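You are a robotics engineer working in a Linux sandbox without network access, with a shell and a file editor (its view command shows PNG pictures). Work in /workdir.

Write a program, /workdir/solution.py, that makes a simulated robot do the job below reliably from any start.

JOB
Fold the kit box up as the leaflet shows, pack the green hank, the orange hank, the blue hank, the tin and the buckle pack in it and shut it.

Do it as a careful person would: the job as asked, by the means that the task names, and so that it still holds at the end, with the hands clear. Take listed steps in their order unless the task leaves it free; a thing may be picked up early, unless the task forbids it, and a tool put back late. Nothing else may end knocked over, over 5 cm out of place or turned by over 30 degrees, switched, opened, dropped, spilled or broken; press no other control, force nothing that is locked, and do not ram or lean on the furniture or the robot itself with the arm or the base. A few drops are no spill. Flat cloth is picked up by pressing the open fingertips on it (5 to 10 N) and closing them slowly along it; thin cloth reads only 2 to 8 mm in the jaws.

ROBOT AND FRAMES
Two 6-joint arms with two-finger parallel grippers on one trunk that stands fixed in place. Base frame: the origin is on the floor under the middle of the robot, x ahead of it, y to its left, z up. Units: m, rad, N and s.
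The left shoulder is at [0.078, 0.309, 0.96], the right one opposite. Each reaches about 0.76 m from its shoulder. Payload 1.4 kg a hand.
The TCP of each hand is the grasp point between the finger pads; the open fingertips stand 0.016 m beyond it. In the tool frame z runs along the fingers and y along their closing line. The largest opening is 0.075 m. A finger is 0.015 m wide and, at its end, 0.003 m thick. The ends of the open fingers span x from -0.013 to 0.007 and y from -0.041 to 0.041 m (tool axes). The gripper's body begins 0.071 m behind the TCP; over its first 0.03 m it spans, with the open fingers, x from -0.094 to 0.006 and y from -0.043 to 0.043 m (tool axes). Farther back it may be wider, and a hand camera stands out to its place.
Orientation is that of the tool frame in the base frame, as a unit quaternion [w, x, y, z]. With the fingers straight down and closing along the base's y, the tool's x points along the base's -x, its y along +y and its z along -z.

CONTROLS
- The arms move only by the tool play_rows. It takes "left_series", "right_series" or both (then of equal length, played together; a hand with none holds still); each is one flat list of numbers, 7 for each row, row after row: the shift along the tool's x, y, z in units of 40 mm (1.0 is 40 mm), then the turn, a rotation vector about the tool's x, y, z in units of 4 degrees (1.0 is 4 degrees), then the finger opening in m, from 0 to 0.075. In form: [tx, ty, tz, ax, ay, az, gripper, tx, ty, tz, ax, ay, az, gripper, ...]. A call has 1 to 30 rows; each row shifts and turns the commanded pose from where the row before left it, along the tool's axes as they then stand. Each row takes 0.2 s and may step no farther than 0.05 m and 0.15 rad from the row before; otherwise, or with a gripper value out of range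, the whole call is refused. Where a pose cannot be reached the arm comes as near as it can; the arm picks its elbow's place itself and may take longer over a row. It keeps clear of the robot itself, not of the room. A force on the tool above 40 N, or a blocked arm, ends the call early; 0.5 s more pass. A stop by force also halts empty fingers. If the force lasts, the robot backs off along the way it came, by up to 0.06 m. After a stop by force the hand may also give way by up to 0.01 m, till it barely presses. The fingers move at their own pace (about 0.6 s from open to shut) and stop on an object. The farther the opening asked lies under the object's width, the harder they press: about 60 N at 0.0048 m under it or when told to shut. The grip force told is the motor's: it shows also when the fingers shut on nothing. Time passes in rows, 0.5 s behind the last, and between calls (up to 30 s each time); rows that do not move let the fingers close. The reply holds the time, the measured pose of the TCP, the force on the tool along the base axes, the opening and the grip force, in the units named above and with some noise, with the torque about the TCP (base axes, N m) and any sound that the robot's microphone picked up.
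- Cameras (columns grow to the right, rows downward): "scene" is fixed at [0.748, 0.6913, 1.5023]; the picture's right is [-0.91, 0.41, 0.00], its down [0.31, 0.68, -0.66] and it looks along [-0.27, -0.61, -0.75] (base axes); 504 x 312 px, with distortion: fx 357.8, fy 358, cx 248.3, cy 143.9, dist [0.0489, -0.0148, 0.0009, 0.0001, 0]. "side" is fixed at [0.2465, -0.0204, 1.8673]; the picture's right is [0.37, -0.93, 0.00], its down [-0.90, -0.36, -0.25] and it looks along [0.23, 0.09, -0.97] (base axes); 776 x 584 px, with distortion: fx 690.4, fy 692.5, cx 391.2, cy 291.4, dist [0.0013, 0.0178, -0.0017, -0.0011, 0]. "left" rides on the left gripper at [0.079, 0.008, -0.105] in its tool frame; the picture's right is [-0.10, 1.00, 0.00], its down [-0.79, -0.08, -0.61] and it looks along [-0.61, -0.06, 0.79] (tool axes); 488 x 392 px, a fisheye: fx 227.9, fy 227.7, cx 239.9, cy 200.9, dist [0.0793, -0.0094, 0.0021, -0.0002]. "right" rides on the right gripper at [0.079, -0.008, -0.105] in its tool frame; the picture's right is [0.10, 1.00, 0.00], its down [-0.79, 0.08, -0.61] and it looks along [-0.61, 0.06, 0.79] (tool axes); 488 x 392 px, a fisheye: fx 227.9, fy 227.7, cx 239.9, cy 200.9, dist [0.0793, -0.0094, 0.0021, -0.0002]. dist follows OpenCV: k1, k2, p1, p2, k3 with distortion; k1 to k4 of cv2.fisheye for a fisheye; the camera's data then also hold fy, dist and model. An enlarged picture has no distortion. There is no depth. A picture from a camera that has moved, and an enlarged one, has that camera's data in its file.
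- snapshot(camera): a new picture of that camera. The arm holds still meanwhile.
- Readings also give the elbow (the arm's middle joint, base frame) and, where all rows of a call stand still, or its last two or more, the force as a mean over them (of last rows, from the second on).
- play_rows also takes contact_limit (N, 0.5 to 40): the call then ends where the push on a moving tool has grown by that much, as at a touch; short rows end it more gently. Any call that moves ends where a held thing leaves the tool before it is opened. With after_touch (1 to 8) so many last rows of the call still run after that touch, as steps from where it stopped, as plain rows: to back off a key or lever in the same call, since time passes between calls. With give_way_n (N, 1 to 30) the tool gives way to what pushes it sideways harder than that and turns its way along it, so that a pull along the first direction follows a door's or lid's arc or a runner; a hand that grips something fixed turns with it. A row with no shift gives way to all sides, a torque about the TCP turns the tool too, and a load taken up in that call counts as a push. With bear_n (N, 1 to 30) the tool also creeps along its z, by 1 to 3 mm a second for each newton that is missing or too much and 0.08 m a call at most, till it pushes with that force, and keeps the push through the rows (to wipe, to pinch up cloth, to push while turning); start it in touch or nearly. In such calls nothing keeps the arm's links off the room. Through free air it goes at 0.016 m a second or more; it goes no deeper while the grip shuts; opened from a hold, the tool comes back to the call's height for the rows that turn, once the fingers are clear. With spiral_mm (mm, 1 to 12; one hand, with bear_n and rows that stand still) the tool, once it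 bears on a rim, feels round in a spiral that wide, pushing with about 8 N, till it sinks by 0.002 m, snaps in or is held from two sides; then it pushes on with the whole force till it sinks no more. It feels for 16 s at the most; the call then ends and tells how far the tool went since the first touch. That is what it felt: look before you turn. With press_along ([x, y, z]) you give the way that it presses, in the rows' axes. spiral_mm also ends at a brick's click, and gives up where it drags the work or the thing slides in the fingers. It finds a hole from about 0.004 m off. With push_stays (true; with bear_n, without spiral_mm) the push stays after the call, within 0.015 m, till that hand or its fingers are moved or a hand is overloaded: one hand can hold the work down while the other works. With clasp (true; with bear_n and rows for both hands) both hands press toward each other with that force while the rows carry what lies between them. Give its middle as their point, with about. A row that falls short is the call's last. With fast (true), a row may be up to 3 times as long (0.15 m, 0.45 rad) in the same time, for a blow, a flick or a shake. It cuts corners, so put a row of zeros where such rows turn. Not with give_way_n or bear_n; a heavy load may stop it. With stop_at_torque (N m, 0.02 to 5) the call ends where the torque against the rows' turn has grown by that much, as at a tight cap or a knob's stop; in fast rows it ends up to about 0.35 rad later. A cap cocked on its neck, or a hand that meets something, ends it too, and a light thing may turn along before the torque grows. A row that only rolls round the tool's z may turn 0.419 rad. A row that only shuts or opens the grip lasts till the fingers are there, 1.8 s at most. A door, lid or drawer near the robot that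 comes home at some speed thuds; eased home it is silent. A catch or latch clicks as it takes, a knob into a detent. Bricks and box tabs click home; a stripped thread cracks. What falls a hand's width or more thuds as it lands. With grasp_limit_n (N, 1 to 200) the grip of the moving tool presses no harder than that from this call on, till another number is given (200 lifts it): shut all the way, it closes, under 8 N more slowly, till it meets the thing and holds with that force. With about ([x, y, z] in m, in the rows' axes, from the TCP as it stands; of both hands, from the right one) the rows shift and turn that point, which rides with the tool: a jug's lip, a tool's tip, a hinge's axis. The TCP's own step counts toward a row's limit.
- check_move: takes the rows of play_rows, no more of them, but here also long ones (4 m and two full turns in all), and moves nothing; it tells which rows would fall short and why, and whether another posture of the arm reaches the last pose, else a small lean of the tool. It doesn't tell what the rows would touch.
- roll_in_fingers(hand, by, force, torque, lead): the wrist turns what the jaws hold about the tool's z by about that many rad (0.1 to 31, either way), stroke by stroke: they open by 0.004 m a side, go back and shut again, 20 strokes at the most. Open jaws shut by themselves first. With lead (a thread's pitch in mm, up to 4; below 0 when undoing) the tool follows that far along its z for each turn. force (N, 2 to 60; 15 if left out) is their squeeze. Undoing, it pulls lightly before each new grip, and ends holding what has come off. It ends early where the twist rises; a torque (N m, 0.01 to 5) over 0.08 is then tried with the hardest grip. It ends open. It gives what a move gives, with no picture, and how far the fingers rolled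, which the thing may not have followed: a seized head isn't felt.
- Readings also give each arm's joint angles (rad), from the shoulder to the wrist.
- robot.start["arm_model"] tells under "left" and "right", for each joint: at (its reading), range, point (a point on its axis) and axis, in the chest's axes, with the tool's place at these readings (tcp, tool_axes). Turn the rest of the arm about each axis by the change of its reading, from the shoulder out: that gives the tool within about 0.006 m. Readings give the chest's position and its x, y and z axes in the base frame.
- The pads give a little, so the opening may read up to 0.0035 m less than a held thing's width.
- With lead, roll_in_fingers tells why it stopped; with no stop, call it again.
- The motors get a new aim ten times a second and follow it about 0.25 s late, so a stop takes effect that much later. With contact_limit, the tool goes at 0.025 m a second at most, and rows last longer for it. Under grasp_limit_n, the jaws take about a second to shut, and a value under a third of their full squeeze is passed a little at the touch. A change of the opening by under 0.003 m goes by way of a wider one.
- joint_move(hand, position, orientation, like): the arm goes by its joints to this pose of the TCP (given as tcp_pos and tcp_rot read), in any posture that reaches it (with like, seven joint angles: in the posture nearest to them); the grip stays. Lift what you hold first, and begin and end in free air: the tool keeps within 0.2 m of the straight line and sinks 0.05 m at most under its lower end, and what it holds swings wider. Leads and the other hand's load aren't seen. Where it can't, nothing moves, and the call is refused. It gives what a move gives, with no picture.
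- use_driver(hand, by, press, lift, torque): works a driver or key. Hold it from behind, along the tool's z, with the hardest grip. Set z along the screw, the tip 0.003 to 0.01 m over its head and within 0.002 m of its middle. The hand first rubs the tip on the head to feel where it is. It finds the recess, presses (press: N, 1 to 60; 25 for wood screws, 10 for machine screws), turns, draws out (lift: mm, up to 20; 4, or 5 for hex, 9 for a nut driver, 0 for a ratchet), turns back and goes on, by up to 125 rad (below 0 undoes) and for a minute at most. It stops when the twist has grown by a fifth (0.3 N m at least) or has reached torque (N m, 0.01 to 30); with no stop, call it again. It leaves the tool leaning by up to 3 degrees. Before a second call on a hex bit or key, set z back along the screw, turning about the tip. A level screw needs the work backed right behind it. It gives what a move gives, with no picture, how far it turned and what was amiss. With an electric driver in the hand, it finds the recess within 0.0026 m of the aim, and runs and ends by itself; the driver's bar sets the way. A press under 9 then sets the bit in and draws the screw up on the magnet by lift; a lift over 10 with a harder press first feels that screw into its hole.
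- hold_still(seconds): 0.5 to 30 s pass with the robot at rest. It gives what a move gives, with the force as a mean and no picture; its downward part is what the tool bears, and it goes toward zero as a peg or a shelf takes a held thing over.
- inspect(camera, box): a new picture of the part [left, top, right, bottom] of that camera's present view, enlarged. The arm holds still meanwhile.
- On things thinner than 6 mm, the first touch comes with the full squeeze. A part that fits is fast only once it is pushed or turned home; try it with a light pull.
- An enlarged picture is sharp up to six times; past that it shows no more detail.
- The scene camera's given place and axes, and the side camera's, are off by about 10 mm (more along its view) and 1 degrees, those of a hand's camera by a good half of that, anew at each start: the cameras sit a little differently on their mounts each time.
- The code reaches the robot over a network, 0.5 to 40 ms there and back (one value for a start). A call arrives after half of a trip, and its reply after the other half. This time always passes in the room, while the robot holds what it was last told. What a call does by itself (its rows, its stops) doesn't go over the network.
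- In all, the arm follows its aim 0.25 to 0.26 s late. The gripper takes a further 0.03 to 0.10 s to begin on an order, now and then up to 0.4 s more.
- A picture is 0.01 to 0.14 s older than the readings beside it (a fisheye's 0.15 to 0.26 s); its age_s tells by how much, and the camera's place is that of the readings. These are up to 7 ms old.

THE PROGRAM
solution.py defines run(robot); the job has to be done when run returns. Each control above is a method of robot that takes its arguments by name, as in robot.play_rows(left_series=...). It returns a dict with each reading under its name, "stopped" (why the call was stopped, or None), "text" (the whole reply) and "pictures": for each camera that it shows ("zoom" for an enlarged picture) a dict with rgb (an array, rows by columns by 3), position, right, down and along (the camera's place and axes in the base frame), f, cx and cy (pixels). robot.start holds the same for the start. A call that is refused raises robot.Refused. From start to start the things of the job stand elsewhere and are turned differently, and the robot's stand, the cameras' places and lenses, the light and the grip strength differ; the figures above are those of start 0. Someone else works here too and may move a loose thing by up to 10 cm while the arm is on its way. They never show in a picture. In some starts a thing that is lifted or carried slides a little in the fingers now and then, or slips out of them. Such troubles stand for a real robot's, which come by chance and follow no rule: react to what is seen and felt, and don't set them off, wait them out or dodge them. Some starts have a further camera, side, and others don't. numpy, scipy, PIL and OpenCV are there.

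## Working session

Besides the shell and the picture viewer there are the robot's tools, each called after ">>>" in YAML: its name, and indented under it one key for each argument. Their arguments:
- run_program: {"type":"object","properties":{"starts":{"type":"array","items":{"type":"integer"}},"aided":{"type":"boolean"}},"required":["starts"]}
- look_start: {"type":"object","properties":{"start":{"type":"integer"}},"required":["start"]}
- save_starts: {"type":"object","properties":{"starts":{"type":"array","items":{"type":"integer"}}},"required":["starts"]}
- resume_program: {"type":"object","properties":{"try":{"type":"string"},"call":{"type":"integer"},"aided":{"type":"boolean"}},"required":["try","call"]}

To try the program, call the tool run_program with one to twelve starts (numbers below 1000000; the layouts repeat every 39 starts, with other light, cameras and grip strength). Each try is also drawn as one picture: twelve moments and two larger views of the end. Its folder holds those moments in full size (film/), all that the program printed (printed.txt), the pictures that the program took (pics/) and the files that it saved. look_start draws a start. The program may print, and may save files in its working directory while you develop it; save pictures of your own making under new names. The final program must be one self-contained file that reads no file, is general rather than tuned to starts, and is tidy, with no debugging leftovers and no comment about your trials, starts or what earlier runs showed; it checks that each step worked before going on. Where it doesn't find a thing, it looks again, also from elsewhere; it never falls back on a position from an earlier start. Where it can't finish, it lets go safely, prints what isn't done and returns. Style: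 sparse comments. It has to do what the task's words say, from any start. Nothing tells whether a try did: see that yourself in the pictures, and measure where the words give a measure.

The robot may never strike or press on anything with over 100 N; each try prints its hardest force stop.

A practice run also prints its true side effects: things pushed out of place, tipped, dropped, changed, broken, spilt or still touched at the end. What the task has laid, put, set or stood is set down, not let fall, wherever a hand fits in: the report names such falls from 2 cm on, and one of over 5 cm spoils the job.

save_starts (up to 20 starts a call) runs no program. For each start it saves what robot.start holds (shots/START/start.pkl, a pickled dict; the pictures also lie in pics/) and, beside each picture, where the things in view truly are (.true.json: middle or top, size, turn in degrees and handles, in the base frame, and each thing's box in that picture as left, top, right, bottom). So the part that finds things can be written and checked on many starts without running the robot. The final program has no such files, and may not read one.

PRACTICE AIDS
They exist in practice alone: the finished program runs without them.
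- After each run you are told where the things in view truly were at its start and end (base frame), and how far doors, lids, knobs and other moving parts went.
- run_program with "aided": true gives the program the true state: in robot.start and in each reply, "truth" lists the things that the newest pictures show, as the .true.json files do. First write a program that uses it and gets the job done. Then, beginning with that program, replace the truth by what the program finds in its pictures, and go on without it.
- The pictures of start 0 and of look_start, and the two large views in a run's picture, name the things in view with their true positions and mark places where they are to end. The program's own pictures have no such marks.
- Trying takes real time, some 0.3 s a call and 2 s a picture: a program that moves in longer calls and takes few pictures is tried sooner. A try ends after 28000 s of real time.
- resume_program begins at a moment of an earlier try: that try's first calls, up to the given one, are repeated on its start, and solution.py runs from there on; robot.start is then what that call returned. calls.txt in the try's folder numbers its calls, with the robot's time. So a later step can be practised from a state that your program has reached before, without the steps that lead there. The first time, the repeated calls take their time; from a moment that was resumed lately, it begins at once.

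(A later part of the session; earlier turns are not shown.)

```bash
cd /workdir; cat src/d_rig.py
```

```text
# An aim for a hand: the TCP's true pose, the opening, and the force and torque that the tool is to exert.
Key = namedtuple("Key", "p R width push", defaults=(None, np.zeros(6)))
STIFFNESS = np.array([80, 80, 80, 10, 10, 10.0])
FRICTION_LAG = np.array([0.005, 0.014, 0.009, 0.006, 0.008, 0.008])
DOWN = axes(-EZ, EY)
TABLE_TOP = (np.eye(3), EZ * (TABLE - 0.5), np.array([2, 2, 0.5]))
TRUNK = [(np.eye(3), np.array([0, 0, 0.86]), np.array([0.158, 0.45, 0.06]))]
TRUNK += [(np.eye(3), np.array([0.06, y, 1]), np.array([0.075, 0.06, 0.12])) for y in (-0.3, 0.3)]
FOREARM, FINGERS = 7, 6


def other(hand):
    return HANDS[hand == "left"]


def between(a, b, step=0.06):
    return np.linspace(a, b, int(abs(b - a).max() / step) + 2)


def sphere_gap(ours, theirs):
    """The least gap between two sets of spheres, at any of their poses."""
    (a, r), (b, s) = ours, theirs
    return (cdist(a.reshape(-1, 3), b.reshape(-1, 3)) - np.tile(r, len(a))[:, None] - np.tile(s, len(b))).min()


class Rig:
    """Moves the arms along joint paths, leading the soft joints by their friction and by the force wanted."""

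    def __init__(self, robot):
        self.robot = robot
        chest = np.array(robot.start["chest position"])
        self.arms = {h: Arm(robot.start["arm_model"][h], chest) for h in HANDS}
        self.world = World(self.arms)
        self.q, self.furniture, self.loose, self.astray, self.laden = {}, [], {}, set(), set()
        self.clicked = False
        self.note(robot.start)
        self.aim = dict(self.q)
        self.lead, self.bend, self.push = ({h: np.zeros(6) for h in HANDS} for _ in range(3))
        self.width = {h: min(OPEN, robot.start[h + "_width"]) for h in HANDS}

    def note(self, reply):
        self.reply = reply
        self.clicked |= any(line.startswith("heard") and "click" in line for line in reply.get("text", "").split("\n"))
        for h in HANDS:
            R = Rotation.from_quat(np.roll(reply[h + "_tcp_rot"], -1)).as_matrix()
            self.q[h] = self.arms[h].refine(reply[h + "_tcp_pos"], R, np.array(reply[h + "_joint angles"])[JOINTS])

    def pose(self, hand):
        return self.world.tool(hand, self.q[hand])

    def tip(self, hand):
        p, R = self.pose(hand)
        return p + R[:, 2] * TIP

    def opening(self, hand):
        return self.reply[hand + "_width"]

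    def view(self, hand):
        picture = self.robot.snapshot(camera=hand)["pictures"][hand]
        p, R = self.arms[hand].fk(self.q[hand])
        far = other(hand)
        centres, radii = self.arms[far].spheres(self.q[far] + self.world.errors(far)[:6], self.opening(far))
        return {**picture, "hand": hand, "q": self.q[hand], "mount": R.T @ (picture["position"] - p),
                "arm": (centres[0], radii + 0.006), "opening": self.opening(hand),
                "axes": R.T @ np.c_[picture["right"], picture["down"], picture["along"]]}

    def sent(self, hand):
        return self.aim[hand] + self.lead[hand] + self.bend[hand]

    def bending(self, hand, q, push):
        return self.arms[hand].jacobian(q)[2].T @ push / STIFFNESS if push.any() else np.zeros(6)

    def series(self, hand, Q, widths):
        poses = [self.arms[hand].fk(q) for q in Q]
        return np.array([[*(R.T @ (b - a) / 0.04), *(logm(R.T @ B) / rad(4)), np.clip(w, 0, OPEN)]
                         for (a, R), (b, B), w in zip(poses, poses[1:], widths)]).round(5)

    def send(self, sent, widths, **options):
        """Plays the steps between these joint aims, split where they are too long for a row."""
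        scale = 3 if options.get("fast") else 1
        while len(next(iter(widths.values()))):
            rows = {h: self.series(h, sent[h][:31], widths[h]) for h in sent}
            long = np.flatnonzero(np.any([(norm(r[:, :3], axis=1) > 1.24 * scale) |
                                          (norm(r[:, 3:6], axis=1) > 2.13 * scale) for r in rows.values()], 0))
            if len(long):
                sent = {h: np.insert(Q, long + 1, (Q[long] + Q[long + 1]) / 2, 0) for h, Q in sent.items()}
                widths = {h: np.insert(w, long, w[long]) for h, w in widths.items()}
                continue
            try:
                self.note(self.robot.play_rows(**{h + "_series": r.ravel().tolist() for h, r in rows.items()}, **options))
            except self.robot.Refused as refusal:
                self.halt(rows, refusal)
            if self.reply["stopped"]:
                self.halt(HANDS, self.reply["stopped"])
            if "short" in self.reply["text"]:
                self.halt(rows, "an arm fell short of its aim")
            sent, widths = {h: Q[30:] for h, Q in sent.items()}, {h: w[30:] for h, w in widths.items()}

    def halt(self, hands, why):
        log("WHY", [l for l in self.reply["text"].split("\n") if not l.startswith(("left", "right", "chest", "t:")) or "short" in l])
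        for h in hands:
            self.aim[h] = self.q[h]
            self.lead[h], self.bend[h], self.push[h] = np.zeros((3, 6))
            self.astray.add(h)
        raise Stopped(why)

    def miss(self, hand):
        """How far the tool stands from its aim."""
        return norm(self.arms[hand].fk(self.aim[hand])[0] - self.arms[hand].fk(self.q[hand])[0])

    def realign(self, hand):
        """After a stop the arm's command is unknown; a joint move in free air sets it anew."""
        p, R = self.arms[hand].fk(self.sent(hand))
        try:
            self.note(self.robot.joint_move(hand=hand, position=p.tolist(), like=np.insert(self.q[hand], 2, 0).tolist(),
                                            orientation=np.roll(Rotation.from_matrix(R).as_quat(), 1).tolist()))
            self.astray.discard(hand)
        except self.robot.Refused as refusal:
            log("realign", refusal)

    def play(self, paths, **options):
        """Plays each hand's rows of joint angles, opening and push."""
        count = max(map(len, paths.values()))
        sent, widths = {}, {}
        for h, path in paths.items():
            path = path + path[-1:] * (count - len(path))
            sent[h], widths[h] = [self.sent(h)], np.array([row[1] for row in path], float)
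            for q, self.width[h], self.push[h] in path:
                self.lead[h] = np.clip(self.lead[h] + 3 * (q - self.aim[h]), -FRICTION_LAG, FRICTION_LAG)
                self.aim[h], self.bend[h] = q, self.bending(h, q, self.push[h])
                sent[h].append(self.sent(h))
        self.send({h: np.array(Q) for h, Q in sent.items()}, widths, **options)

    def line(self, hand, keys, speed=0.12, spin=0.5):
        """Rows along straight pieces through the keys."""
        q, width, push, rows = self.aim[hand], self.width[hand], self.push[hand], []
        p, R = self.world.tool(hand, q)
        for key in keys:
            twist, before, after = logm(key.R @ R.T), width, width if key.width is None else key.width
            seconds = max(norm(key.p - p) / speed, norm(twist) / spin, norm(key.push - push) / 25)
            n = max(1, round(seconds / 0.2 + 0.3))
            for s in np.arange(1, n + 1) / n:
                q = self.world.readings(hand, p + (key.p - p) * s, expm(twist * s) @ R, q)
                wanted = before + (after - before) * s
                if s == 1 or min(abs(wanted - width), abs(wanted - after)) > 0.0032:
                    width = wanted
                rows.append((q, width, push + (key.push - push) * s))
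            p, R, push = key.p, key.R, key.push
        return rows

    def steps(self, hand, keys):
        """One row for each key."""
        q, rows = self.aim[hand], []
        for key in keys:
            q = self.world.readings(hand, key.p, key.R, q)
            rows.append((q, key.width, key.push))
        return rows

    def move(self, hand, keys, speed=0.12, spin=0.5, rest=0, **options):
        rows = self.line(hand, keys, speed, spin)
        self.play({hand: rows + rows[-1:] * rest}, **options)

    def settle(self, hand, tolerance=0.0015):
        """Trims the lead until the arm, in free air, stands at its aim."""
        for _ in range(2):
            if self.miss(hand) < tolerance:
                return
            before, miss, lead = self.sent(hand), self.aim[hand] - self.q[hand], self.lead[hand]
            trimmed = np.where(miss * lead > 0, lead + 0.8 * miss, np.sign(miss) * FRICTION_LAG * 0.8)
            self.lead[hand] = np.where(abs(miss) < 0.0012, lead, trimmed).clip(-2 * FRICTION_LAG, 2 * FRICTION_LAG)
            self.send({hand: np.array([before, self.sent(hand)])}, {hand: np.array([self.width[hand]])})

    def obstacles(self):
        return [TABLE_TOP, *self.furniture, *self.loose.values()]

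    def clearance(self, hand, Q, width, blocks):
        centres, radii = self.arms[hand].spheres(Q + self.world.errors(hand)[:6], width, hand in self.laden)
        return np.minimum(gaps(blocks, centres, radii), gaps(TRUNK, centres[:, FOREARM:], radii[FOREARM:]) + 0.015)

    def apart(self, left, right, widths=(OPEN, OPEN)):
        """The gap between the arms at each pair of joint angles."""
        (a, r), (b, s) = self.arms["left"].spheres(left, widths[0]), self.arms["right"].spheres(right, widths[1])
        return (norm(a[:, :, None] - b[:, None], axis=3) - r[:, None] - s).min((1, 2))

    def solve(self, hand, key):
        q = self.arms[hand].ik(key.p, key.R)[0][0] - self.world.errors(hand)[:6]
        return self.world.readings(hand, key.p, key.R, q)

    def parked(self, hand):
        side = 1 if hand == "left" else -1
        return Key(np.array([0.33, side * 0.32, TABLE + 0.23]), turn(EY, -15) @ DOWN)

    def lifted(self, hand, q):
        """The postures in reach that hold the hand higher."""
        p, R = self.arms[hand].fk(q)
        shifts = [EZ * z - R[:, 2] * z / 2 for z in (0.03, 0.06, 0.1)] + [EZ * 0.02 - R[:, 2] * 0.1]
        Q, room = self.arms[hand].ik(p + shifts, [R] * 4)
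        return list(Q[room > 0.02])

    def route(self, hand, goal, width, alone):
        """The shortest clear way to these joint angles, as a chain of postures."""
        start, blocks, far = self.aim[hand], self.obstacles() + slabs(self.world.places()), other(hand)

        def lifted(q):
            return [[]] + [[above] for above in self.lifted(hand, q)]

        def cost(chain):
            return sum(abs(b - a).max() + 0.1 for a, b in zip(chain, chain[1:]))

        def clearance(Q):
            gap, poses = self.clearance(hand, Q, width, blocks), {hand: Q, far: self.aim[far]}
            return np.minimum(gap, self.apart(poses["left"], poses["right"], (width, width))) if alone else gap

        park = self.solve(hand, self.parked(hand))
        middles = [[], [(start + goal) / 4 + park / 2], [np.r_[park[:5], (start[5] + goal[5]) / 2]], [park]]
        chains = [[start, *a, *m, *b, goal] for a in lifted(start) for m in middles for b in lifted(goal)]
        ends = clearance(np.array([start, goal]))
        best = -1, None
        for chain in sorted(chains, key=cost):
            Q = np.vstack([between(a, b) for a, b in zip(chain, chain[1:])])
            away = abs(Q[:, None] - [start, goal]).max(2)
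            slack = (clearance(Q) - np.minimum(0.035, (ends - 0.003 + 0.05 * away).min(1))).min()
            if slack >= 0:
                return chain
            best = max(best, (slack, chain), key=lambda pair: pair[0])
        if best[0] < -0.02:
            raise Trouble(f"no clear way for the {hand} hand")
        return best[1]

    def pace(self, hand, chain, speed):
        rows = []
        for a, b in zip(chain, chain[1:]):
            steps = self.series(hand, np.linspace(a, b, 9), np.zeros(8))
            n = max(norm(steps[:, :3], axis=1).max(), norm(steps[:, 3:6], axis=1).max() / 2) * 8 / speed
            rows += list(np.linspace(a, b, int(n) + 2)[1:])
        return rows

    def go(self, goals, speed=1.6):
        """Takes the hands through free air to these keys, together or one behind the other."""
        for h in sorted(self.astray & set(goals)):
            self.realign(h)
        widths = {h: self.width[h] if h not in goals or goals[h].width is None else goals[h].width for h in HANDS}
        ways = {h: [self.aim[h]] for h in HANDS}
        for h, key in goals.items():
            chain = self.route(h, self.solve(h, key), max(widths[h], self.width[h]), len(goals) == 1)
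            ways[h] = self.pace(h, chain, speed)
        for wait, first in itertools.product((0, 3, 6, 12, 30), HANDS):
            late = other(first)
            timed = {first: ways[first], late: [self.aim[late]] * min(wait, len(ways[first])) + ways[late]}
            count = max(map(len, timed.values()))
            timed = {h: np.array(Q + Q[-1:] * (count + 2 - len(Q))) for h, Q in timed.items()}
            gap = self.apart(*(timed[h] + self.bend[h] for h in HANDS), [widths[h] for h in HANDS])
            if len(goals) == 1 or gap.min() > min(0.02, gap[0] - 0.004, gap[-1] - 0.004):
                paths = {h: [(q, widths[h], np.zeros(6)) for q in timed[h]] for h in goals}
                self.play(paths, fast=speed > 1, **({} if self.laden else {"grasp_limit_n": 200}))
                return [self.realign(h) for h in goals if self.miss(h) > 0.014]
        if all(norm(self.pose(h)[0] - self.parked(h).p) < 0.05 for h in goals):
            raise Trouble("the arms are in each other's way")
        for h in goals:
            self.go({h: self.parked(h)}, speed)
        self.go(goals, speed)

    def rate(self, hand, keys, blocks, beside=None):
        """The true and the sent joint angles for these keys, and their margin to limits and obstacles (1 is ample)."""
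        arm, e = self.arms[hand], self.world.errors(hand)
        true, room = arm.ik([k.p - e[10:13] for k in keys], [k.R for k in keys])
        if room.min() < -0.05:
            return None, room.min() - 1
        bend = np.array([self.bending(hand, q, k.push) for q, k in zip(true, keys)])
        sent = true - e[:6] + bend
        room = min(room.min() + 0.05, (sent - arm.limits[:, 0]).min(), (arm.limits[:, 1] - sent).min())
        width = max(k.width or 0 for k in keys)
        centres, radii = arm.spheres(true, width)
        gap = min(gaps(blocks, centres[:, :-FINGERS - 2], radii[:-FINGERS - 2]).min(),
                  gaps(self.furniture, centres, radii).min())
        Q = np.stack([true, sent])
        centres, radii = arm.spheres(Q, width)
        gap = min(gap, gaps(TRUNK, centres[:, FOREARM:], radii[FOREARM:]).min() - 0.007)
        for mine, theirs in zip(Q, () if beside is None else beside):
            order = 1 if hand == "left" else -1
            gap = min(gap, self.apart(*(mine, theirs)[::order], (min(width, 0.05), 0)[::order]).min() - 0.012)
        return Q, min((room - 0.04) / 0.2, gap / 0.02, 1)
```

```bash
cd /workdir; sed -n 1,400p src/f_fold.py
```

```text
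# A way to do something: its cost, the hand, a function that gives its keys, and the stroke it belongs to.
Plan = namedtuple("Plan", "cost hand keys stroke", defaults=(None,))
# For each wall that lies flat at first: its height, and the middle and half length of its straight edge (mm).
WALLS = {"side": (53, 0, 55), "wing": (45, 227, 22), "flap": (45.4, 0, 55), "top": (58.5, 0, 22)}
FRONT = ("front wall", "wall top", "inner wall")
LID = ("back wall", "lid", "flap", "left wing", "right wing")
SIDES, WINGS = ("left side", "right side"), ("left wing", "right wing")
EARS = [f"{side} {end} ear" for end in ("front", "back") for side in ("left", "right")]
HEEL = mm([-94, 0, -87])
PIN_FORCE, PIN_GRIP, HOLD_FORCE = 25, 15, 18
GRIP_FOLD, MOST_GAP = 132, 0.08


def fingertip(point, R, width=0.0, force=np.zeros(3), offset=np.zeros(3)):
    """The key that puts the middle of the fingertips, or the place that far beside it, at a point."""
    lever = R[:, 2] * TIP + offset
    return Key(point - lever, R, width, np.r_[force, np.cross(lever, force)])


def raised(key, height):
    return Key(key.p + EZ * height, key.R, key.width)


def landing(key, force=2.0):
    """The last keys of a soft descent onto something firm."""
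    free = [raised(key, height) for height in (0.016, 0.01, 0.005, 0)]
    return free + [free[-1]._replace(push=np.r_[0, 0, -force * share, 0, 0, 0]) for share in (0.5, 1)]


def backed(key, distance):
    return Key(key.p - key.R[:, 2] * distance, key.R, key.width)


def upright(yaw, lean=0, toward=EX):
    """A hand that points down, turned by yaw, its wrist leaning toward a direction."""
    return turn(np.cross(EZ, toward), lean) @ turn(EZ, yaw) @ DOWN


def abreast(point, R, edges, out):
    """Shifts the shut fingers' tip along a level direction until the hand just touches one of these edges."""
    spheres = hand_spheres(0.0)
    d = (point + (spheres[:, :3] - EZ * TIP) @ R.T)[:, None] - np.array(edges)
    half = (spheres[:, 3:] - 0.002) ** 2 - d[..., 2] ** 2
    return point + out * np.where(half > 0, np.sqrt(abs(half)) - d @ out, -0.01).max()


STANCES = [(lean, upright(yaw, lean, turn(EZ, way) @ EX)) for yaw in range(0, 360, 30)
           for lean, way in [(0, 0), *itertools.product((15, 30), range(0, 360, 90))]]


def crease_frame(world, name, along):
    """A place on a flat panel's crease, the way out from it, and the height of the wall beyond."""
    (R, t), panel = world.frame(), PANELS[name]
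    height, middle, half = mm(WALLS[name.split()[-1]])
    origin = panel.pivot * [1, 1, 0] + abs(panel.axis) * (middle + along * half)
    return R @ origin + t, R @ np.cross(EZ, panel.axis), height


class Stroke:
    """One finger pins the card behind a crease; the other grips the wall's edge and lifts it as the hand tilts.

    Once the wall stands steeply between the fingers, the edge slides on the pad and the closing grip folds it over.
    """

    def __init__(self, world, name, along, flip, lean, tilt):
        self.world, self.name, self.along, self.flip, self.lean, self.tilt = world, name, along, flip, lean, tilt
        self.height, angles = crease_frame(world, name, along)[2], world.angles()
        start = angles[name] + (angles["inner wall"] if name == "wall top" else 0)
        self.first = np.interp(start, (6, 16), (-2.5, 2))
        self.reach = self.height * np.cos(rad(start)) + CARD / 2 * np.sin(rad(start))
        self.rise = self.height * np.sin(rad(start)) - CARD / 2
        self.pin = np.clip(OPEN - self.reach - 0.007, 0.009, 0.04)
        self.shut = max(0.004, self.pin * np.sin(rad(GRIP_FOLD)) / np.sin(rad(GRIP_FOLD - tilt)))

    def stuck_angle(self, tilt):
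        shift = self.pin * (np.sin(rad(tilt)) - np.sin(rad(self.first))) - self.reach * np.sin(rad(self.first))
        return tilt + deg(np.arcsin(min(1, (self.rise + CARD / 2 + shift) / self.height)))

    def slides(self, tilt):
        return self.stuck_angle(tilt) - tilt > 45

    def span(self, tilt):
        stuck = self.pin * np.cos(rad(tilt)) + self.height * np.cos(rad(self.stuck_angle(tilt) - tilt))
        return self.shut if self.slides(tilt) and tilt > 0.6 * self.tilt else stuck

    def key(self, tilt, span, width=None, up=0.0, back=0.0, force=PIN_FORCE, heel=False):
        crease, out, _ = crease_frame(self.world, self.name, self.along)
        closing = out * np.cos(rad(tilt)) + EZ * np.sin(rad(tilt))
        tool = turn(closing, self.lean) @ axes(out * np.sin(rad(tilt)) - EZ * np.cos(rad(tilt)), closing * self.flip)
        point = crease - out * self.pin + EZ * (CARD + up) - tool[:, 2] * back
        key = fingertip(point, tool, span if width is None else width, -EZ * force, -closing * span / 2)
        share = 0.35 if heel and self.rise < 0.005 else 0
        return key._replace(push=key.push + np.r_[0, 0, 0, np.cross(closing * span * share, -EZ * force)])

    def keys(self):
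        return [self.key(self.first, OPEN, up=self.rise + 0.025, force=0), self.key(self.first, OPEN),
                *(self.key(t, self.span(t)) for t in (self.tilt / 2, self.tilt)),
                self.key(self.tilt * 0.6, OPEN, back=0.05, force=0)]


class Folder(Rig):
    def __init__(self, robot):
        super().__init__(robot)
        self.table, self.chosen, self.shunned = WORKTOP, [], []

    def look(self, hand, view=None):
        """Brings the box's model up to date with a new picture."""
        view = view or self.view(hand)
        matched = self.world.fit(view)
        self.seen(view, matched)
        if matched < 0.5 and self.world.overlap(view)[0] > 0.1:
            raise Lost("the box is not as expected")
        return view

    def check(self, hand):
        """A last look before a plan is carried out."""
        before = self.world.x[BOX:].copy()
        view = self.look(hand)
        if (abs(self.world.x[BOX:] - before) > [0.025, 0.025, 0.12] + [rad(17)] * len(CREASES)).any():
            raise Moved("the box is not as it seemed")
        return view

    def measure(self, hand, name, low, high):
        """Looks for a crease's angle anywhere in this range, if need be again from higher up."""
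        for again in (False, True):
            if again:
                self.move(hand, [raised(Key(*self.world.tool(hand, self.aim[hand])), 0.035)], rest=2)
            view = self.view(hand)
            self.world.fit(view)
            angle, lead = self.world.gauge(view, name, np.arange(low, high, 3))
            log("gauge", name, angle, round(lead))
            if lead > 10:
                if abs(angle - self.angle(name)) > 5:
                    self.world.expect(name, angle, 3)
                break
        self.look(hand, view)

    def angle(self, name):
        return self.world.angles()[name]

    def seen(self, view, matched):
        pass

    def trace(self, *_):
        pass

    def wait(self, seconds):
        self.note(self.robot.hold_still(seconds=seconds))

    @contextmanager
    def touching(self, hand):
        """Work on the card, which may shift it; after a stop the hand eases its grip and draws back."""
        entry = self.aim[hand]
        try:
            yield
        except Stopped as why:
            log("stopped", why)
            self.trace("stop", None)
            self.shunned += self.chosen
            self.withdraw(hand, entry)
            self.free_hands()
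            self.world.loosen(0.015, 5)
        self.world.loosen(0.004, 1.2)

    def free_hands(self):
        for hand in sorted(HANDS, key=lambda h: (h not in self.astray, self.push[h].any())):
            with suppress(Trouble):
                if hand in self.astray or self.push[hand].any():
                    self.withdraw(hand)

    def withdraw(self, hand, *on):
        q, width = self.q[hand], min(OPEN, self.opening(hand) + 0.02)
        chain = [q, *self.lifted(hand, q)[:2][-1:], *on]
        way = [q] * 4 + self.pace(hand, chain, 0.6) + chain[-1:] * 2
        self.play({hand: [(q, width, np.zeros(6)) for q in way]})
        if hand in self.astray:
            self.realign(hand)

    def at(self, x, y, z):
        """A point given in mm in the box's frame."""
        R, t = self.world.frame()
        return R @ mm([x, y, z]) + t

    def borne(self, point):
        return point[0] > self.table[0, 0] + 0.012

    def blocks(self, *without):
        return self.obstacles() + slabs({n: p for n, p in self.world.places().items() if n not in without})

    def ranked(self, plans, blocks, beside=None):
        """The plans that keep clear of joint limits and obstacles, best first, each with its joint angles."""
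        waiting = []
        for plan in sorted(plans, key=lambda plan: plan.cost):
            while waiting and waiting[0][0].cost <= plan.cost:
                yield waiting.pop(0)
            Q, margin = self.rate(plan.hand, plan.keys(), blocks, beside)
            if margin > 0:
                travel = abs(Q[0, 0] - self.aim[plan.hand]).max()
                failures = sum(hand == plan.hand and abs(q - Q[0, 0]).max() < 0.2 for hand, q in self.shunned)
                waiting.append((plan._replace(cost=plan.cost + 2 * (1 - margin) + 0.2 * travel + failures), Q))
                waiting.sort(key=lambda entry: entry[0].cost)
        yield from waiting

    def adopt(self, plan):
        """Notes how a plan starts, so that another is preferred if it fails."""
        self.chosen.append((plan.hand, self.solve(plan.hand, plan.keys()[0])))
        return plan

    def choose(self, plans, blocks, what, beside=None):
        for plan, _ in self.ranked(plans, blocks, beside):
            return self.adopt(plan)
        raise OutOfReach(f"no way to reach {what}")

    def lift_edge(self, name):
        plans = []
        for along, flip, lean, tilt in itertools.product((0, -1, 1), (1, -1), (0, -20, 20), (48, 41, 34, 27, 20)):
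            stroke = Stroke(self.world, name, along, flip, lean, tilt)
            wanted = 34 if stroke.rise < 0.005 or stroke.pin > 0.032 else 48
            cost = abs(tilt - wanted) / 12 + 0.2 * abs(along) + abs(lean) / 50
            crease, out, _ = crease_frame(self.world, name, along)
            if self.borne(crease - out * stroke.pin):
                plans += [Plan(cost, hand, stroke.keys, stroke) for hand in HANDS]
        _, hand, _, stroke = self.choose(plans, self.blocks(name), f"the {name}")
        self.go({hand: stroke.keys()[0], other(hand): self.parked(other(hand))})
        self.check(hand)
        first, slides = stroke.first, stroke.slides(stroke.tilt)
        angle = 0.54 * (120 if slides else stroke.stuck_angle(stroke.tilt)) - 4
        back = stroke.tilt if slides else next(t for t in np.arange(first, 50) if stroke.stuck_angle(t) > angle)
        tilts = [*np.linspace(first, stroke.tilt, 5), *[stroke.tilt] * 9, *np.linspace(stroke.tilt, back, 5)[1:]]
        with self.touching(hand):
            self.move(hand, [*landing(stroke.key(first, OPEN, force=0)), stroke.key(first, OPEN, force=24, heel=True),
                             stroke.key(first, stroke.span(first), 0.02, force=24, heel=True)], rest=4, grasp_limit_n=14)
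            self.trace("gripped", hand, stroke)
            keys = [stroke.key(t, stroke.span(t), stroke.shut, force=PIN_FORCE - 4 * (i > 13)) for i, t in enumerate(tilts)]
            keys += [stroke.key(back, OPEN, force=force) for force in (20, 18, 10, 0)]
            self.play({hand: self.steps(hand, keys)}, grasp_limit_n=PIN_GRIP, fast=True)
            self.move(hand, [stroke.key(back, OPEN, back=0.035, force=0), stroke.key(15, OPEN, up=0.07, force=0)],
                      0.2, 0.7, rest=2)
        if name == "wall top":
            self.world.expect(name, 0.2 * angle, 3)
            self.world.expect("inner wall", 0.8 * angle, 10)
        else:
            self.world.expect(name, angle, 12)
        self.look(hand)
        self.trace("after", hand)

    def holds(self, spots):
        """Plans to press the card down at one of these spots (mm)."""
        def keys(spot, R):
            return [fingertip(self.at(*spot, 3), R, force=-EZ * HOLD_FORCE)]

        return [Plan(0.15 * i + lean / 60, hand, partial(keys, spot, R))
                for i, spot in enumerate(spots) if self.borne(self.at(*spot, 0))
                for lean, R in STANCES for hand in HANDS]

    def partners(self, plans):
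        """The feasible plans with their spheres; the fingers above their tips have to be clear too."""
        blocks, found = self.blocks(), []
        for plan, Q in self.ranked(plans, blocks):
            centres, radii = self.arms[plan.hand].spheres(Q, 0.0)
            if gaps(blocks, centres[:1, -8:-4], radii[-8:-4])[0] > 0.006:
                found.append((plan, (centres, radii)))
        return found

    def partner(self, hand, Q, partners):
        """The cheapest partner that keeps clear of this hand's postures, with its cost."""
        spheres, best = self.arms[hand].spheres(Q, 0.05), (np.inf, None)
        for plan, theirs in partners:
            if plan.hand != hand and plan.cost < best[0]:
                gap = sphere_gap(spheres, theirs)
                cost = plan.cost + max(0, 2 - gap / 0.015)
                if gap > 0.008 and cost < best[0]:
                    best = cost, plan
        return best

    def pair(self, plans, blocks, spots, what):
        """The best plan for which the other hand can hold the card down, and that hold."""
        holds, best = self.partners(self.holds(spots)), (np.inf, None, None)
        for plan, Q in itertools.islice(self.ranked(plans, blocks), 40):
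            if plan.cost > best[0]:
                break
            cost, hold = self.partner(plan.hand, Q, holds)
            if plan.cost + cost < best[0]:
                best = plan.cost + cost, plan, hold
        if best[1] is None:
            raise OutOfReach(f"no way to reach {what} with both hands")
        return self.adopt(best[1]), self.adopt(best[2])

    def assisted(self, plans, blocks, spots, what):
        """Takes a hand to the start of the best plan, with the other one pressing the card down."""
        for holder in (h for h in HANDS if self.push[h].any()):
            tip = self.tip(holder)
            if min(norm(self.at(*spot, 3) - tip) for spot in spots) < 0.025:
                beside = np.array([[self.aim[holder]], [self.sent(holder)]])
                for plan, _ in self.ranked([p for p in plans if p.hand != holder and p.cost < 1], blocks, beside):
                    self.go({plan.hand: self.adopt(plan).keys()[0]})
                    self.check(plan.hand)
                    return plan
            self.let_go(holder)
        plan, hold = self.pair(plans, blocks, spots, what)
        self.go({hold.hand: raised(hold.keys()[0], 0.07), plan.hand: plan.keys()[0]})
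        self.check(hold.hand)
        pressed = hold.keys()[0]
        self.move(hold.hand, [*landing(pressed), pressed], 0.15)
        self.world.loosen(0.002, 0.5)
        self.check(plan.hand)
        return plan

    def overfold_keys(self, name, goal, along, R, straighten, extra=0):
        """The shut fingers push a half raised wall over, and follow it as it springs back."""
        crease, out, height = crease_frame(self.world, name, along)
        start, righting = self.angle(name), straighten * np.cross(EZ, R[:, 2])

        def key(angle, gap=0.0, radial=0.0, tangential=0.0):
            a, tool = rad(angle), expm(righting * np.clip((angle - 70) / 60, 0, 1)) @ R
            up, on = out * np.cos(a) + EZ * np.sin(a), EZ * np.cos(a) - out * np.sin(a)
            lap = min(0.017, height * np.sin(rad(min(start, 90))) - 0.003)
            beside = height * up + tool[:, 2] * lap + out * (0.008 + gap)
            over = (height - lap + 0.002) * up - on * (0.004 + gap)
            share = np.clip((angle - 80) / 40, 0, 1)
            point = crease + EZ * CARD / 2 + beside * (1 - share) + over * share
            return fingertip(point, tool, 0.0, on * tangential - up * radial)

        first = key(start, 0.012)
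        keys = [key(a, 0, np.interp(a, (15, 45, 90, 130, 160), (9, 5, 0, 0, 1)) + extra / 5,
                    np.interp(a, (15, 45, 120, 160), (2, 4, 5.5, 10)) + extra)
                for a in np.interp(range(8), (0, 3, 7), (start, max(start, 80), goal))]
        back = np.linspace(goal, max(0.56 * goal - 3, start) - 18, 4)
        last = key(back[3], 0.006)
        return [raised(first, 0.04), first, *keys, key(back[1]), key(back[2]), last, raised(last, 0.05)]

    def wall_angle(self, hand, name):
        """A wall's angle, as told by the fingertips that press on it; 0 if they are off it."""
        crease, out, height = crease_frame(self.world, name, 0)
        tip = self.tip(hand) - crease - EZ * CARD / 2
        return deg(np.arctan2(tip[2], tip @ out)) * (np.hypot(tip[2], tip @ out) < height + 0.005)

    def overfold(self, name, goal, hold, firmly=False):
        """Gives the angle that was felt; firmly, the push grows until the goal is felt."""
        s, start, out = np.sign(PANELS[name].pivot[0]), self.angle(name), crease_frame(self.world, name, 0)[1]
        spots = [(-20 * s, 45), (-20 * s, -45), (-55 * s, 0), (0, 115)] if name in SIDES else \
            [(-20 * s, 160), (-55 * s, 200), (-20 * s, 250), (40, 160), (-40, 160)]
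        plans = [Plan(lean / 25 + 0.2 * abs(along) + (1 - straighten) * 4, hand,
                      partial(self.overfold_keys, name, goal, along, R, straighten * (R[:, 2] @ out > -0.2)))
                 for hand in HANDS for lean, R in STANCES for along in (0, -1, 1) for straighten in (1, 0.5)]
        plan = self.assisted(plans, self.blocks(*riders(name)), spots, f"the {name}")
        hand, keys, felt = plan.hand, plan.keys(), 0
        log("overfold", name, goal, hand, round(plan.cost, 2), plan.keys.args[2], plan.keys.args[3][:, 2], plan.keys.args[4])
        with self.touching(hand):
            self.move(hand, keys[1:-4], 0.08, rest=1 if firmly else hold)
            if firmly:
                for extra in np.arange(1.5, 14, 1.5):
                    self.trace("push %.0f" % self.wall_angle(hand, name), hand)
                    harder = plan.keys(extra)[-5]
                    if not 0 < self.wall_angle(hand, name) < goal - 2 or self.strains(hand, harder):
                        break
                    self.move(hand, [harder], rest=1)
                self.wait(hold / 5)
            felt = self.wall_angle(hand, name)
            self.trace("over %.0f" % felt, None)
            self.move(hand, keys[-4:], 0.1, rest=2)
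        self.world.expect(name, max(0.58 * (felt or goal) - 3, start), 15 if not felt else 8 if felt > 1.2 * start else 3)
        for ear in riders(name)[1:] if firmly else ():
            self.world.expect(ear, -22, 15)
        self.look(hand)
        if not felt:
            self.measure(hand, name, 0, 115)
        self.trace("after", hand)
        return felt

    def strains(self, hand, key):
        """Whether the push of this key would bend the wrist more than the robot allows."""
        q = self.aim[hand]
        return abs(q + self.bending(hand, q, key.push) - self.q[hand])[3:].max() > rad(17)

    def let_go(self, hand):
        here = Key(*self.world.tool(hand, self.aim[hand]))
        self.move(hand, [here, raised(here, 0.07)], 0.2, rest=2)

    def twist_keys(self, name, flip, outward, sideways):
        """One finger backs the side from within, next to the crease, while the other bends the ear in."""
        (R, t), angles, panel = self.world.frame(), self.world.angles(), PANELS[name]
        s, end = np.sign(panel.outline[0])
        tilt = R @ turn(EX, -end * outward) @ turn(EY, sideways) @ R.T

        def key(ear, gap):
            places = fold({panel.parent: min(angles[panel.parent], 83), name: ear}, R, t)
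            (E, a), (F, b) = places[panel.parent], places[name]
            backing, bending = E @ mm([s * 143, end * 70, 3 + gap]) + a, F @ mm([s * 143, end * 121, -gap]) + b
            tool = axes(-tilt[:, 2], flip * (bending - backing))
            width = min(OPEN, abs(tool[:, 1] @ (bending - backing)))
            return fingertip((backing + bending) / 2, tool, width, offset=tool @ [-0.003, 0, -0.011])

        first, last = key(angles[name], 17 + abs(sideways) / 7), key(30, 15)
        return [backed(first, 0.045), first, *(key(ear, 8) for ear in (20, 45, 70)), last, backed(last, 0.04)]

    def sweep_keys(self, name, flip, outward, sideways):
        """The inner finger sweeps an ear round; then the pair pinches it against the side."""
```

```bash
cd /workdir; sed -n 400,760p src/f_fold.py
```

```text
        """The inner finger sweeps an ear round; then the pair pinches it against the side."""
        (R, t), angles, panel = self.world.frame(), self.world.angles(), PANELS[name]
        s, end = np.sign(panel.outline[0])

        def key(ear, side, radius, width, share, force=0):
            E, shift = fold({panel.parent: side, name: ear}, R, t)[name]
            tool = R @ turn(EX, -end * outward * share) @ turn(EY, sideways) @ axes(-EZ, flip * s * EX)
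            body = 8 * abs(np.sin(rad(ear))) + 7 * max(0, np.cos(rad(ear)))
            radius += 8 * max(0, np.cos(rad(ear))) * (flip * s * end > 0)
            point = E @ mm([s * 122, end * (78.3 + radius), -body]) + shift
            return fingertip(point, tool, width / 1000, E[:, 2] * force, -flip * tool[:, 1] * width / 2000)

        stand = np.clip(angles[panel.parent], 86, 95)
        sweep = [(50, stand + 4, 47, 62, 0.9, 2), (75, stand + 2, 47, 73, 0.7, 2.5), (100, 88, 46, 73, 0.45, 2),
                 (125, 86, 44, 59, 0.2, 1), (150, 86, 42, 36, 0), (178, 88, 42, 0, 0)]
        keys = [key(min(angles[name], 60) - 25, angles[panel.parent], 47, 44, 1), *(key(*row) for row in sweep)]
        keys += [key(140, 89, 38, 29, 0), key(105, 89, 36, 40, 0), key(78, 88, 36, 44, 0)]
        return [raised(keys[0], 0.055), *keys, raised(keys[-1], 0.055)]

    def at_ear(self, name, keys, fussy):
        sign = 1 if "front" in name else -1
        spots = [(0, y) for y in ((165, 110, 60) if sign > 0 else (-110, -60))]
        plans = [Plan(abs(sideways) / 20 + fussy * (sideways / 20) ** 2 + abs(outward - 8 * fussy) / 40, hand,
                      partial(keys, name, flip, outward, sideways))
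                 for hand in HANDS for flip in (1, -1) for outward in (0, 18, 35)
                 for sideways in (0, -10, 10, -20, 20, -28, 28)]
        plan, before = self.assisted(plans, self.blocks(name, PANELS[name].parent), spots, f"the {name}"), self.angle(name)
        self.measure(plan.hand, name, -90, 116)
        log(name, plan.hand, plan.keys.args[1:])
        if abs(self.angle(name) - before) > 20:
            raise Moved(f"the {name} stands otherwise")
        return plan.hand, plan.keys()

    def ear_left(self, hand, name, expected):
        side = PANELS[name].parent
        self.world.expect(name, expected, 10)
        self.world.unsettle(side, 4)
        self.measure(hand, name, -90, 116)
        self.trace("ear left", hand)

    def twist_ear(self, name):
        hand, keys = self.at_ear(name, self.twist_keys, 0)
        with self.touching(hand):
            self.move(hand, keys[1:5], 0.1, 0.7, rest=2, grasp_limit_n=15)
            self.trace("twist", hand)
            self.move(hand, keys[5:], 0.15, 0.7, rest=2)
        self.ear_left(hand, name, 34)

    def sweep_ear(self, name):
        (hand, keys), pinched = self.at_ear(name, self.sweep_keys, 1.5), False
        with self.touching(hand):
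            self.move(hand, keys[1:-4], 0.1, rest=22, grasp_limit_n=15)
            pinched = 0.004 < self.opening(hand) < 0.025
            self.trace("ear", hand)
            self.move(hand, keys[-4:], 0.12, rest=2)
        self.ear_left(hand, name, 97 if pinched else 50)

    def chain(self, x, front, top, inner, reach, depth=0):
        """A point on the inner wall (mm), with the front wall's three creases at these angles."""
        E, t = fold({"front wall": front, "wall top": top, "inner wall": inner}, *self.world.frame())["inner wall"]
        return E @ mm([x, -141.4 - reach, depth]) + t

    def across(self, point, slope, flip, lean, width, finger=0, force=(0, 0)):
        """A key for a hand that points toward the lid and down by slope; finger 1 is the one nearer to the lid."""
        R, a = self.world.frame()[0], rad(slope)
        closing = R @ [0, np.sin(a), np.cos(a)]
        tool = turn(closing, lean) @ axes(R @ [0, np.cos(a), -np.sin(a)], closing * flip)
        return fingertip(point, tool, width / 1000, R @ [0, *force], closing * finger * width / 2000)

    def lift_keys(self, x, flip, lean, slope):
        """The hand pinches the inner wall and draws the front wall up by it."""
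        def key(front, total, width, force=0):
            return self.across(self.chain(x, front, (total - front) / 4, (total - front) * 0.75, 30, 1.5),
                               total, flip, lean, width, 0, force * np.array([np.sin(rad(front)), np.cos(rad(front))]))

        first, last = key(0, slope, 56), key(42, 72, 50)
        keys = [key(front, slope + (95 - slope) * min(1, front / 50), 0, min(3, front / 10)) for front in range(0, 91, 15)]
        return [backed(first, 0.06), first, *keys, key(60, 85, 0), key(42, 72, 0), last, backed(last, 0.05)]

    def front_plans(self, keys, slopes, places):
        return [Plan(abs(lean) / 30 + j / 3 + i / 2, hand, partial(keys, x * flip, flip, lean, slope))
                for hand in HANDS for flip in (1, -1) for lean in (0, -15, 15, -28, 28) for j, x in enumerate(places)
                for i, slope in enumerate(slopes)]

    def lift_front(self):
        spots = [(x, y) for y in (15, 30) for x in (0, -45, 45)]
        plans = self.front_plans(self.lift_keys, (52, 60), (0, -25, 25))
        plan = self.assisted(plans, self.blocks(*FRONT), spots, "the front wall")
        hand, keys = plan.hand, plan.keys()
        log("lift", hand, plan.keys.args)
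        with self.touching(hand):
            self.move(hand, keys[1:3], 0.08, rest=4, grasp_limit_n=40)
            self.trace("pinched", None)
            self.move(hand, keys[3:9], 0.07, rest=5)
            self.trace("lift", None)
            self.move(hand, [*keys[9:-1], *keys[-2:]], 0.1, rest=2)
        for name, angle, spread in zip(FRONT, (42, 5, 22), (12, 3, 12)):
            self.world.expect(name, angle, spread)
        self.look(hand)
        self.trace("lifted", hand)

    def heel_key(self, x, flip, width, force=0, height=57):
        """The fingers straddle the front wall, and the hand's heel bears on its top."""
        B, R = self.world.frame()[0], self.across(np.zeros(3), 90, flip, 25 * flip, 0).R
        heel = R @ HEEL
        return fingertip(self.at(x + 1000 * heel @ B[:, 0], -78, height), R, width / 1000, -EZ * force, heel)

    def seat_keys(self, x, flip, *_):
        above = self.heel_key(x, flip, 34, height=62)
        return [raised(above, 0.05), above, self.heel_key(x, flip, 0, 28)]

    def roll_keys(self, x, flip, lean, slope):
        """One finger rolls the inner wall over the ears while the other keeps the front wall upright."""
        first, bent = self.angle("front wall"), self.angle("wall top") + self.angle("inner wall")

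        def key(front, bend, slope, span, force=(0, 0), gap=0):
            point = self.chain(x, front, bend / 5, bend * 0.8, 33, -2 - gap)
            return self.across(point, slope, flip, lean, span / np.sin(rad(slope)), 1, force)

        def behind(front, reach, width, force, gap=0):
            E, t = fold({"front wall": front}, *self.world.frame())["front wall"]
            return self.across(E @ mm([x, -81.5 - reach, -gap]) + t, slope, flip, lean, width, -1, (force, 0))

        if bent < 75:
            keys = [key(first, bent, slope, 36, gap=18), key(60, min(bent + 20, 85), slope, 44, (2, 0)),
                    key(82, np.clip(bent + 30, 68, 90), slope, 46, (3, -2)), key(87, 88, slope, 46, (3.5, -3.5))]
        else:
            keys = [behind(first, 42, 64, 0, 14), behind(62, 42, 64, 2), behind(78, 38, 60, 5), behind(90, 34, 52, 8)]
        keys += [key(90, 94, 60, 37, (8, -4)), key(90, 130, 68, 33, (8, -6)), key(90, 155, 78, 23, (6, -8))]
        pinch = self.across(self.at(x, -78, 24), 88, flip, lean, 0, 0, (0, -3))
        return [backed(keys[0], 0.04), *keys, pinch, *self.seat_keys(x, flip)]

    def press_tabs(self, hand, x, flip):
        """Presses the pinched wall down till its tabs enter; as the fingers open, the whole push drives them home."""
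        heel = partial(self.heel_key, x, flip)
        q = self.solve(hand, heel(0))
        force = min(28, MOST_GAP / norm(self.arms[hand].jacobian(q)[2][:3] @ self.bending(hand, q, heel(0, 1).push)))
        for grip in (13, 18, 10, 25):
            self.move(hand, [heel(0, 2, 60)], 0.06, 0.3, rest=3, grasp_limit_n=grip)
            self.move(hand, [heel(0, force)], rest=5)
            self.trace("press %.0f" % force, hand)
            self.move(hand, [heel(18, force)], rest=8)
            self.trace("open", hand)
            if self.clicked:
                break
        self.move(hand, [heel(18)])

    def roll_front(self):
        """Rolls the front wall in, or if it stands already, presses its tabs home."""
        standing = self.angle("front wall") > 80
        spots = [(x, y) for y in (25, 45, 65) for x in (0, -45, 45)]
        plans = self.front_plans(self.seat_keys if standing else self.roll_keys, (55, 65), (-55, -42, -66))
        plan = self.assisted(plans, self.blocks(*FRONT, *SIDES, *EARS), spots, "the front wall")
        hand, keys = plan.hand, plan.keys()
        log("roll", hand, plan.keys.args, round(plan.cost, 2))
        pinched = standing
        with self.touching(hand):
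            if standing:
                self.move(hand, keys[1:2], 0.08)
            else:
                self.move(hand, keys[1:7], 0.06, rest=1, grasp_limit_n=200)
                self.trace("roll", hand)
                if self.pose(hand)[0][2] > keys[6].p[2] + 0.009:
                    self.move(hand, [keys[6]._replace(push=keys[6].push * 1.8)], rest=3)
                    self.trace("harder", hand)
                self.move(hand, keys[7:9], 0.06, rest=5)
                self.trace("pinch", hand)
                pinched = 0.005 < self.opening(hand) < 0.016 and self.pose(hand)[0][2] < keys[8].p[2] + 0.015
            if pinched:
                self.press_tabs(hand, *plan.keys.args[:2])
            back = keys[1::-1] if standing else keys[-2:-4:-1] if self.clicked else keys[5::-1]
            self.move(hand, [raised(key, 0.004) for key in back], 0.1, rest=2)
        shut = {name: (89, 1.5) for name in (*FRONT, *SIDES, *EARS[:2])}
        sprung = dict(zip(FRONT, ((48, 10), (30 if pinched else 8, 8), (65, 12))))
        self.go({hand: self.overlook(hand, -110, 140)})
        self.decide(hand, [shut] if self.clicked else [shut, sprung] if pinched else [sprung])
        self.trace("rolled", hand)

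    def overlook(self, hand, y, height):
        """The key from which a hand's camera looks down on the box at this place along it (mm)."""
        tilts = [turn(EY, -pitch) for pitch in (0, 8, 16, 24)]
        keys = [Key(self.at(0, y, 0) + E @ mm([12, 0, height]), E @ DOWN, OPEN) for E in tilts]
        return next((key for key in keys if self.rate(hand, [key], self.furniture)[1] > 0.2), keys[-1])

    def decide(self, hand, outcomes):
        """Takes on the outcome, given as creases' angles and spreads, that a new picture bears out best."""
        world, view, results = self.world, self.view(hand), []
        start = world.x, world.P
        for outcome in outcomes:
            world.x, world.P = start[0].copy(), start[1].copy()
            for name, (angle, spread) in outcome.items():
                world.expect(name, angle, spread)
            results.append((world.fit(view) + np.dot(world.overlap(view), (-3, 2)), world.x, world.P))
        log("decide", [round(r[0], 2) for r in results])
        _, world.x, world.P = max(results, key=lambda result: result[0])
        self.look(hand, view)

    def lid_point(self, x, back, lid, y, depth=0, panel="lid", **angles):
        E, t = fold({**self.world.angles(), "back wall": back, "lid": lid, **angles}, *self.world.frame())[panel]
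        return E @ mm([x, y, depth]) + t

    def raise_keys(self, s, flip, lean):
        """The hand pinches a wing and draws the lid up by it, keeping it taut."""
        R, wing = self.world.frame()[0], "left wing" if s < 0 else "right wing"

        def key(back, width, pull=0.0):
            tool = R @ turn(EX, lean + back / 3) @ axes(-EZ, flip * EX)
            return fingertip(self.lid_point(s * 113, back, 0, 228, 1.5, wing), tool, width,
                             R @ turn(EX, back) @ [0, pull, pull / 2])

        first, last = key(self.world.angles()["back wall"], 0.045), key(35, 0.04)
        keys = [key(back, 0.0, pull) for back, pull in ((20, 4), (40, 4), (55, 4), (70, 3), (50, 0), (35, 0))]
        return [backed(first, 0.05), first, first._replace(width=0.0), *keys, last, backed(last, 0.05)]

    def raise_lid(self):
        plans = [Plan(abs(lean + 10) / 30, hand, partial(self.raise_keys, s, flip, lean))
                 for hand in HANDS for s in (-1, 1) for flip in (1, -1) for lean in (5, -10, -25)]
        spots = [(0, -22), (-45, -22), (45, -22), (0, 10)]
        plan = self.assisted(plans, self.blocks(*LID), spots, "the lid")
        hand, keys = plan.hand, plan.keys()
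        log("raise", hand, plan.keys.args)
        with self.touching(hand):
            self.move(hand, keys[1:3], rest=4, grasp_limit_n=40)
            self.move(hand, keys[3:7], 0.12, rest=10)
            self.trace("up", None)
            self.move(hand, keys[7:], 0.15, rest=2)
        self.world.expect("back wall", 25, 10)
        self.world.expect("lid", 0, 5)
        self.look(hand)

    def lid_key(self, x, R, total, force=2.0, pull=0.0):
        """The shut fingers on the lid, with the back wall upright."""
        point = self.lid_point(x, 90, total - 90, np.interp(total, (110, 150), (240, 199)))
        return fingertip(point, R, 0.0, self.world.frame()[0] @ turn(EX, total) @ [0, pull, force])

    def push_keys(self, x, R):
        """The shut fingers push the lid over from behind; a lid that is bent already, close to its crease."""
        angles, B = self.world.angles(), self.world.frame()[0]
        start = angles["back wall"] + angles["lid"]
        reach, shift, end, push = (155, 50, 96 + angles["lid"], 4) if angles["lid"] > 20 else (240, 80, 110, 2.5)

        def key(total, bend=25, gap=0.0, force=push):
            back = min(total - angles["lid"], 90)
            edge, tip = (self.lid_point(x, back, total - back, y, 0, "flap", flap=angles["flap"] + bend) for y in (288, 333))
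            beside = abreast(edge + R[:, 2] * min(0.04, edge[2] - TABLE - 0.015), R, [edge, tip], B[:, 1])
            share = np.clip((total - shift) / 30, 0, 1)
            point = beside * (1 - share) + self.lid_point(x, back, total - back, reach) * share + B[:, 1] * gap
            return fingertip(point, R, 0.0, B @ turn(EX, max(total, 60)) @ EZ * force)

        first = key(start, 0, 0.018, 0)
        keys = [backed(first, 0.09), first, *map(key, np.linspace(start, end, 8))]
        return keys + [self.lid_key(x, R, max(total, end)) for total in (124, 138, 154, 180)]

    def tuck_keys(self, x, R, back=90, total=154, flap=58):
        """The shut fingers hold the tray by its front wall; then they fold the flap in and draw it down."""
        B = self.world.frame()[0]

        def on_flap(angle, force=0, gap=0):
            point = self.lid_point(x, back, total - back, 323, -2 - gap, "flap", flap=angle)
            return fingertip(point, R, 0.0, B @ turn(EX, total + angle) @ EZ * force)

        def at(y, z, force=(0, 0)):
            return fingertip(self.at(x, y, z), R, 0.0, B @ [0, *force])

        keys = [at(-80, 57, (4, -18)), at(-81, 62), at(-140, 105)]
        keys += [on_flap(flap, 0, 15), on_flap(flap), on_flap(80, 2.5), on_flap(102, 5)]
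        return keys + [at(-66, 63, (5.5, 0)), at(-70, 63, (1, 0)), at(-95, 70), keys[2]]

    def lid_plans(self):
        """One hand's way to hold the tray and tuck the flap, and the other's to push the lid over."""
        B, blocks, found = self.world.frame()[0], self.blocks(*LID), []
        tucks = [Plan(abs(lean - 33) / 30 + abs(x) / 100 + abs(way) / 80 + abs(np.sin(rad(yaw))), hand,
                      partial(self.tuck_keys, x, B @ upright(yaw, lean, turn(EZ, way) @ -EY)))
                 for hand in HANDS for x in (0, -30, 30) for lean in (25, 33, 42) for way in (0, -30, 30)
                 for yaw in (0, -30, 30, 150, 180, 210)]
        for tuck, Q in itertools.islice(self.ranked(tucks, blocks), 12):
            hand, x = other(tuck.hand), tuck.keys.args[0]
            pushes = [Plan(2 * norm(B.T @ R[:, 2] - [0, -0.4, -0.9]) + abs(R[:, 1] @ B[:, 0]) + abs(shift) / 50,
                           hand, partial(self.push_keys, x + shift, R)) for _, R in STANCES for shift in (0, -25, 25)]
            for push, _ in itertools.islice(self.ranked(pushes, blocks, Q[:, [0] * 12 + [6, 7]]), 1):
                found.append((tuck, push))
            if len(found) == 2:
                break
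        if not found:
            raise OutOfReach("no way to reach the lid with both hands")
        return min(found, key=lambda plans: sum(plan.cost for plan in plans))

    def hold_ridge(self, plan):
        """Presses on the top of the front wall; where the fingers slip off it, they try a little farther over."""
        hand, (B, t), shift = plan.hand, self.world.frame(), 0.0
        for _ in range(4):
            pressed = plan.keys()[0]
            pressed = pressed._replace(p=pressed.p + B[:, 1] * shift)
            self.move(hand, [raised(pressed, 0.008)], 0.15, rest=1)
            self.settle(hand)
            self.move(hand, [*landing(pressed)[2:], pressed], rest=2)
            self.trace("hold", None)
            _, y, z = B.T @ (self.tip(hand) - t)
            if z > 0.0485:
                return
            shift -= np.sign(y + 0.079) * 0.0035
            self.let_go(hand)
        raise Trouble("the fingers find no hold on the front wall")

    def lid_angle(self, hand):
        """The lid's slope, as told by the fingers that rest on it."""
        _, y, z = self.world.frame()[0].T @ (self.tip(hand) - self.at(0, 81.5, 54.5))
        return deg(np.arctan2(z, y)) % 360

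    def tuck_flap(self, tuck, push, back):
        """Folds the flap behind the front wall and presses the lid down; tells whether it went all the way."""
        front, rear, on_lid = tuck.hand, push.hand, partial(self.lid_key, *push.keys.args)

        def both(ours, theirs, speed):
            rows = self.line(front, ours, speed)
            self.play({front: rows, rear: self.line(rear, [theirs], norm(theirs.p - self.pose(rear)[0]) / (0.2 * len(rows)))})

        self.move(rear, [on_lid(153)], 0.06, rest=2)
        self.trace("lower %.0f" % self.lid_angle(rear), None)
        for name, angle, spread in (("back wall", back, 4), ("lid", self.lid_angle(rear) - back, 4)):
            self.world.expect(name, angle, spread)
        self.world.unsettle("flap", 6)
        self.look(front)
        keys = tuck.keys(back, np.clip(self.lid_angle(rear), 148, 162), np.clip(self.angle("flap"), 35, 70))
        self.move(front, keys[3:5], 0.08)
        self.trace("touch", None)
        both(keys[5:7], on_lid(154, 2, 3), 0.03)
        self.trace("in", None)
        both(keys[7:8], on_lid(166, 3, 3), 0.02)
        self.trace("down", None)
        both(keys[8:9] * 4, on_lid(175, 7, 2), 0.01)
        self.trace("tucked %.0f" % self.lid_angle(rear), None)
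        self.move(front, keys[9:])
        self.move(rear, [on_lid(181, 10)], 0.04, rest=4)
        self.trace("pressed %.1f" % self.lid_angle(rear), None)
        return self.lid_angle(rear) > 181

    def shut_lid(self):
        tuck, push = self.lid_plans()
        front, rear = self.adopt(tuck).hand, self.adopt(push).hand
        log("lid", front, round(tuck.cost, 2), tuck.keys.args[0], round(push.cost, 2), push.keys.args[0])
        self.go({front: raised(tuck.keys()[0], 0.06), rear: push.keys()[0]})
        self.check(rear)
        self.check(front)
        with self.touching(rear):
            self.hold_ridge(tuck)
            self.move(rear, push.keys()[1:-2], 0.1)
            self.trace("pushed", None)
            self.move(front, tuck.keys()[1:3], 0.15)
            any(self.tuck_flap(tuck, push, back) for back in (90, 85, 85))
            self.wait(3)
            self.let_go(rear)
        self.go({hand: self.parked(hand) for hand in HANDS})
        self.go({front: self.overlook(front, -90, 170)})
        shut = {**{name: (89, 2) for name in LID}, "lid": (88, 6)}
        ajar = [{"back wall": (back, 12), "lid": (lid, 15), "flap": (60, 8)} for back, lid in ((50, 45), (80, 65))]
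        self.decide(front, [shut, *ajar])
        self.trace("done", None)
```

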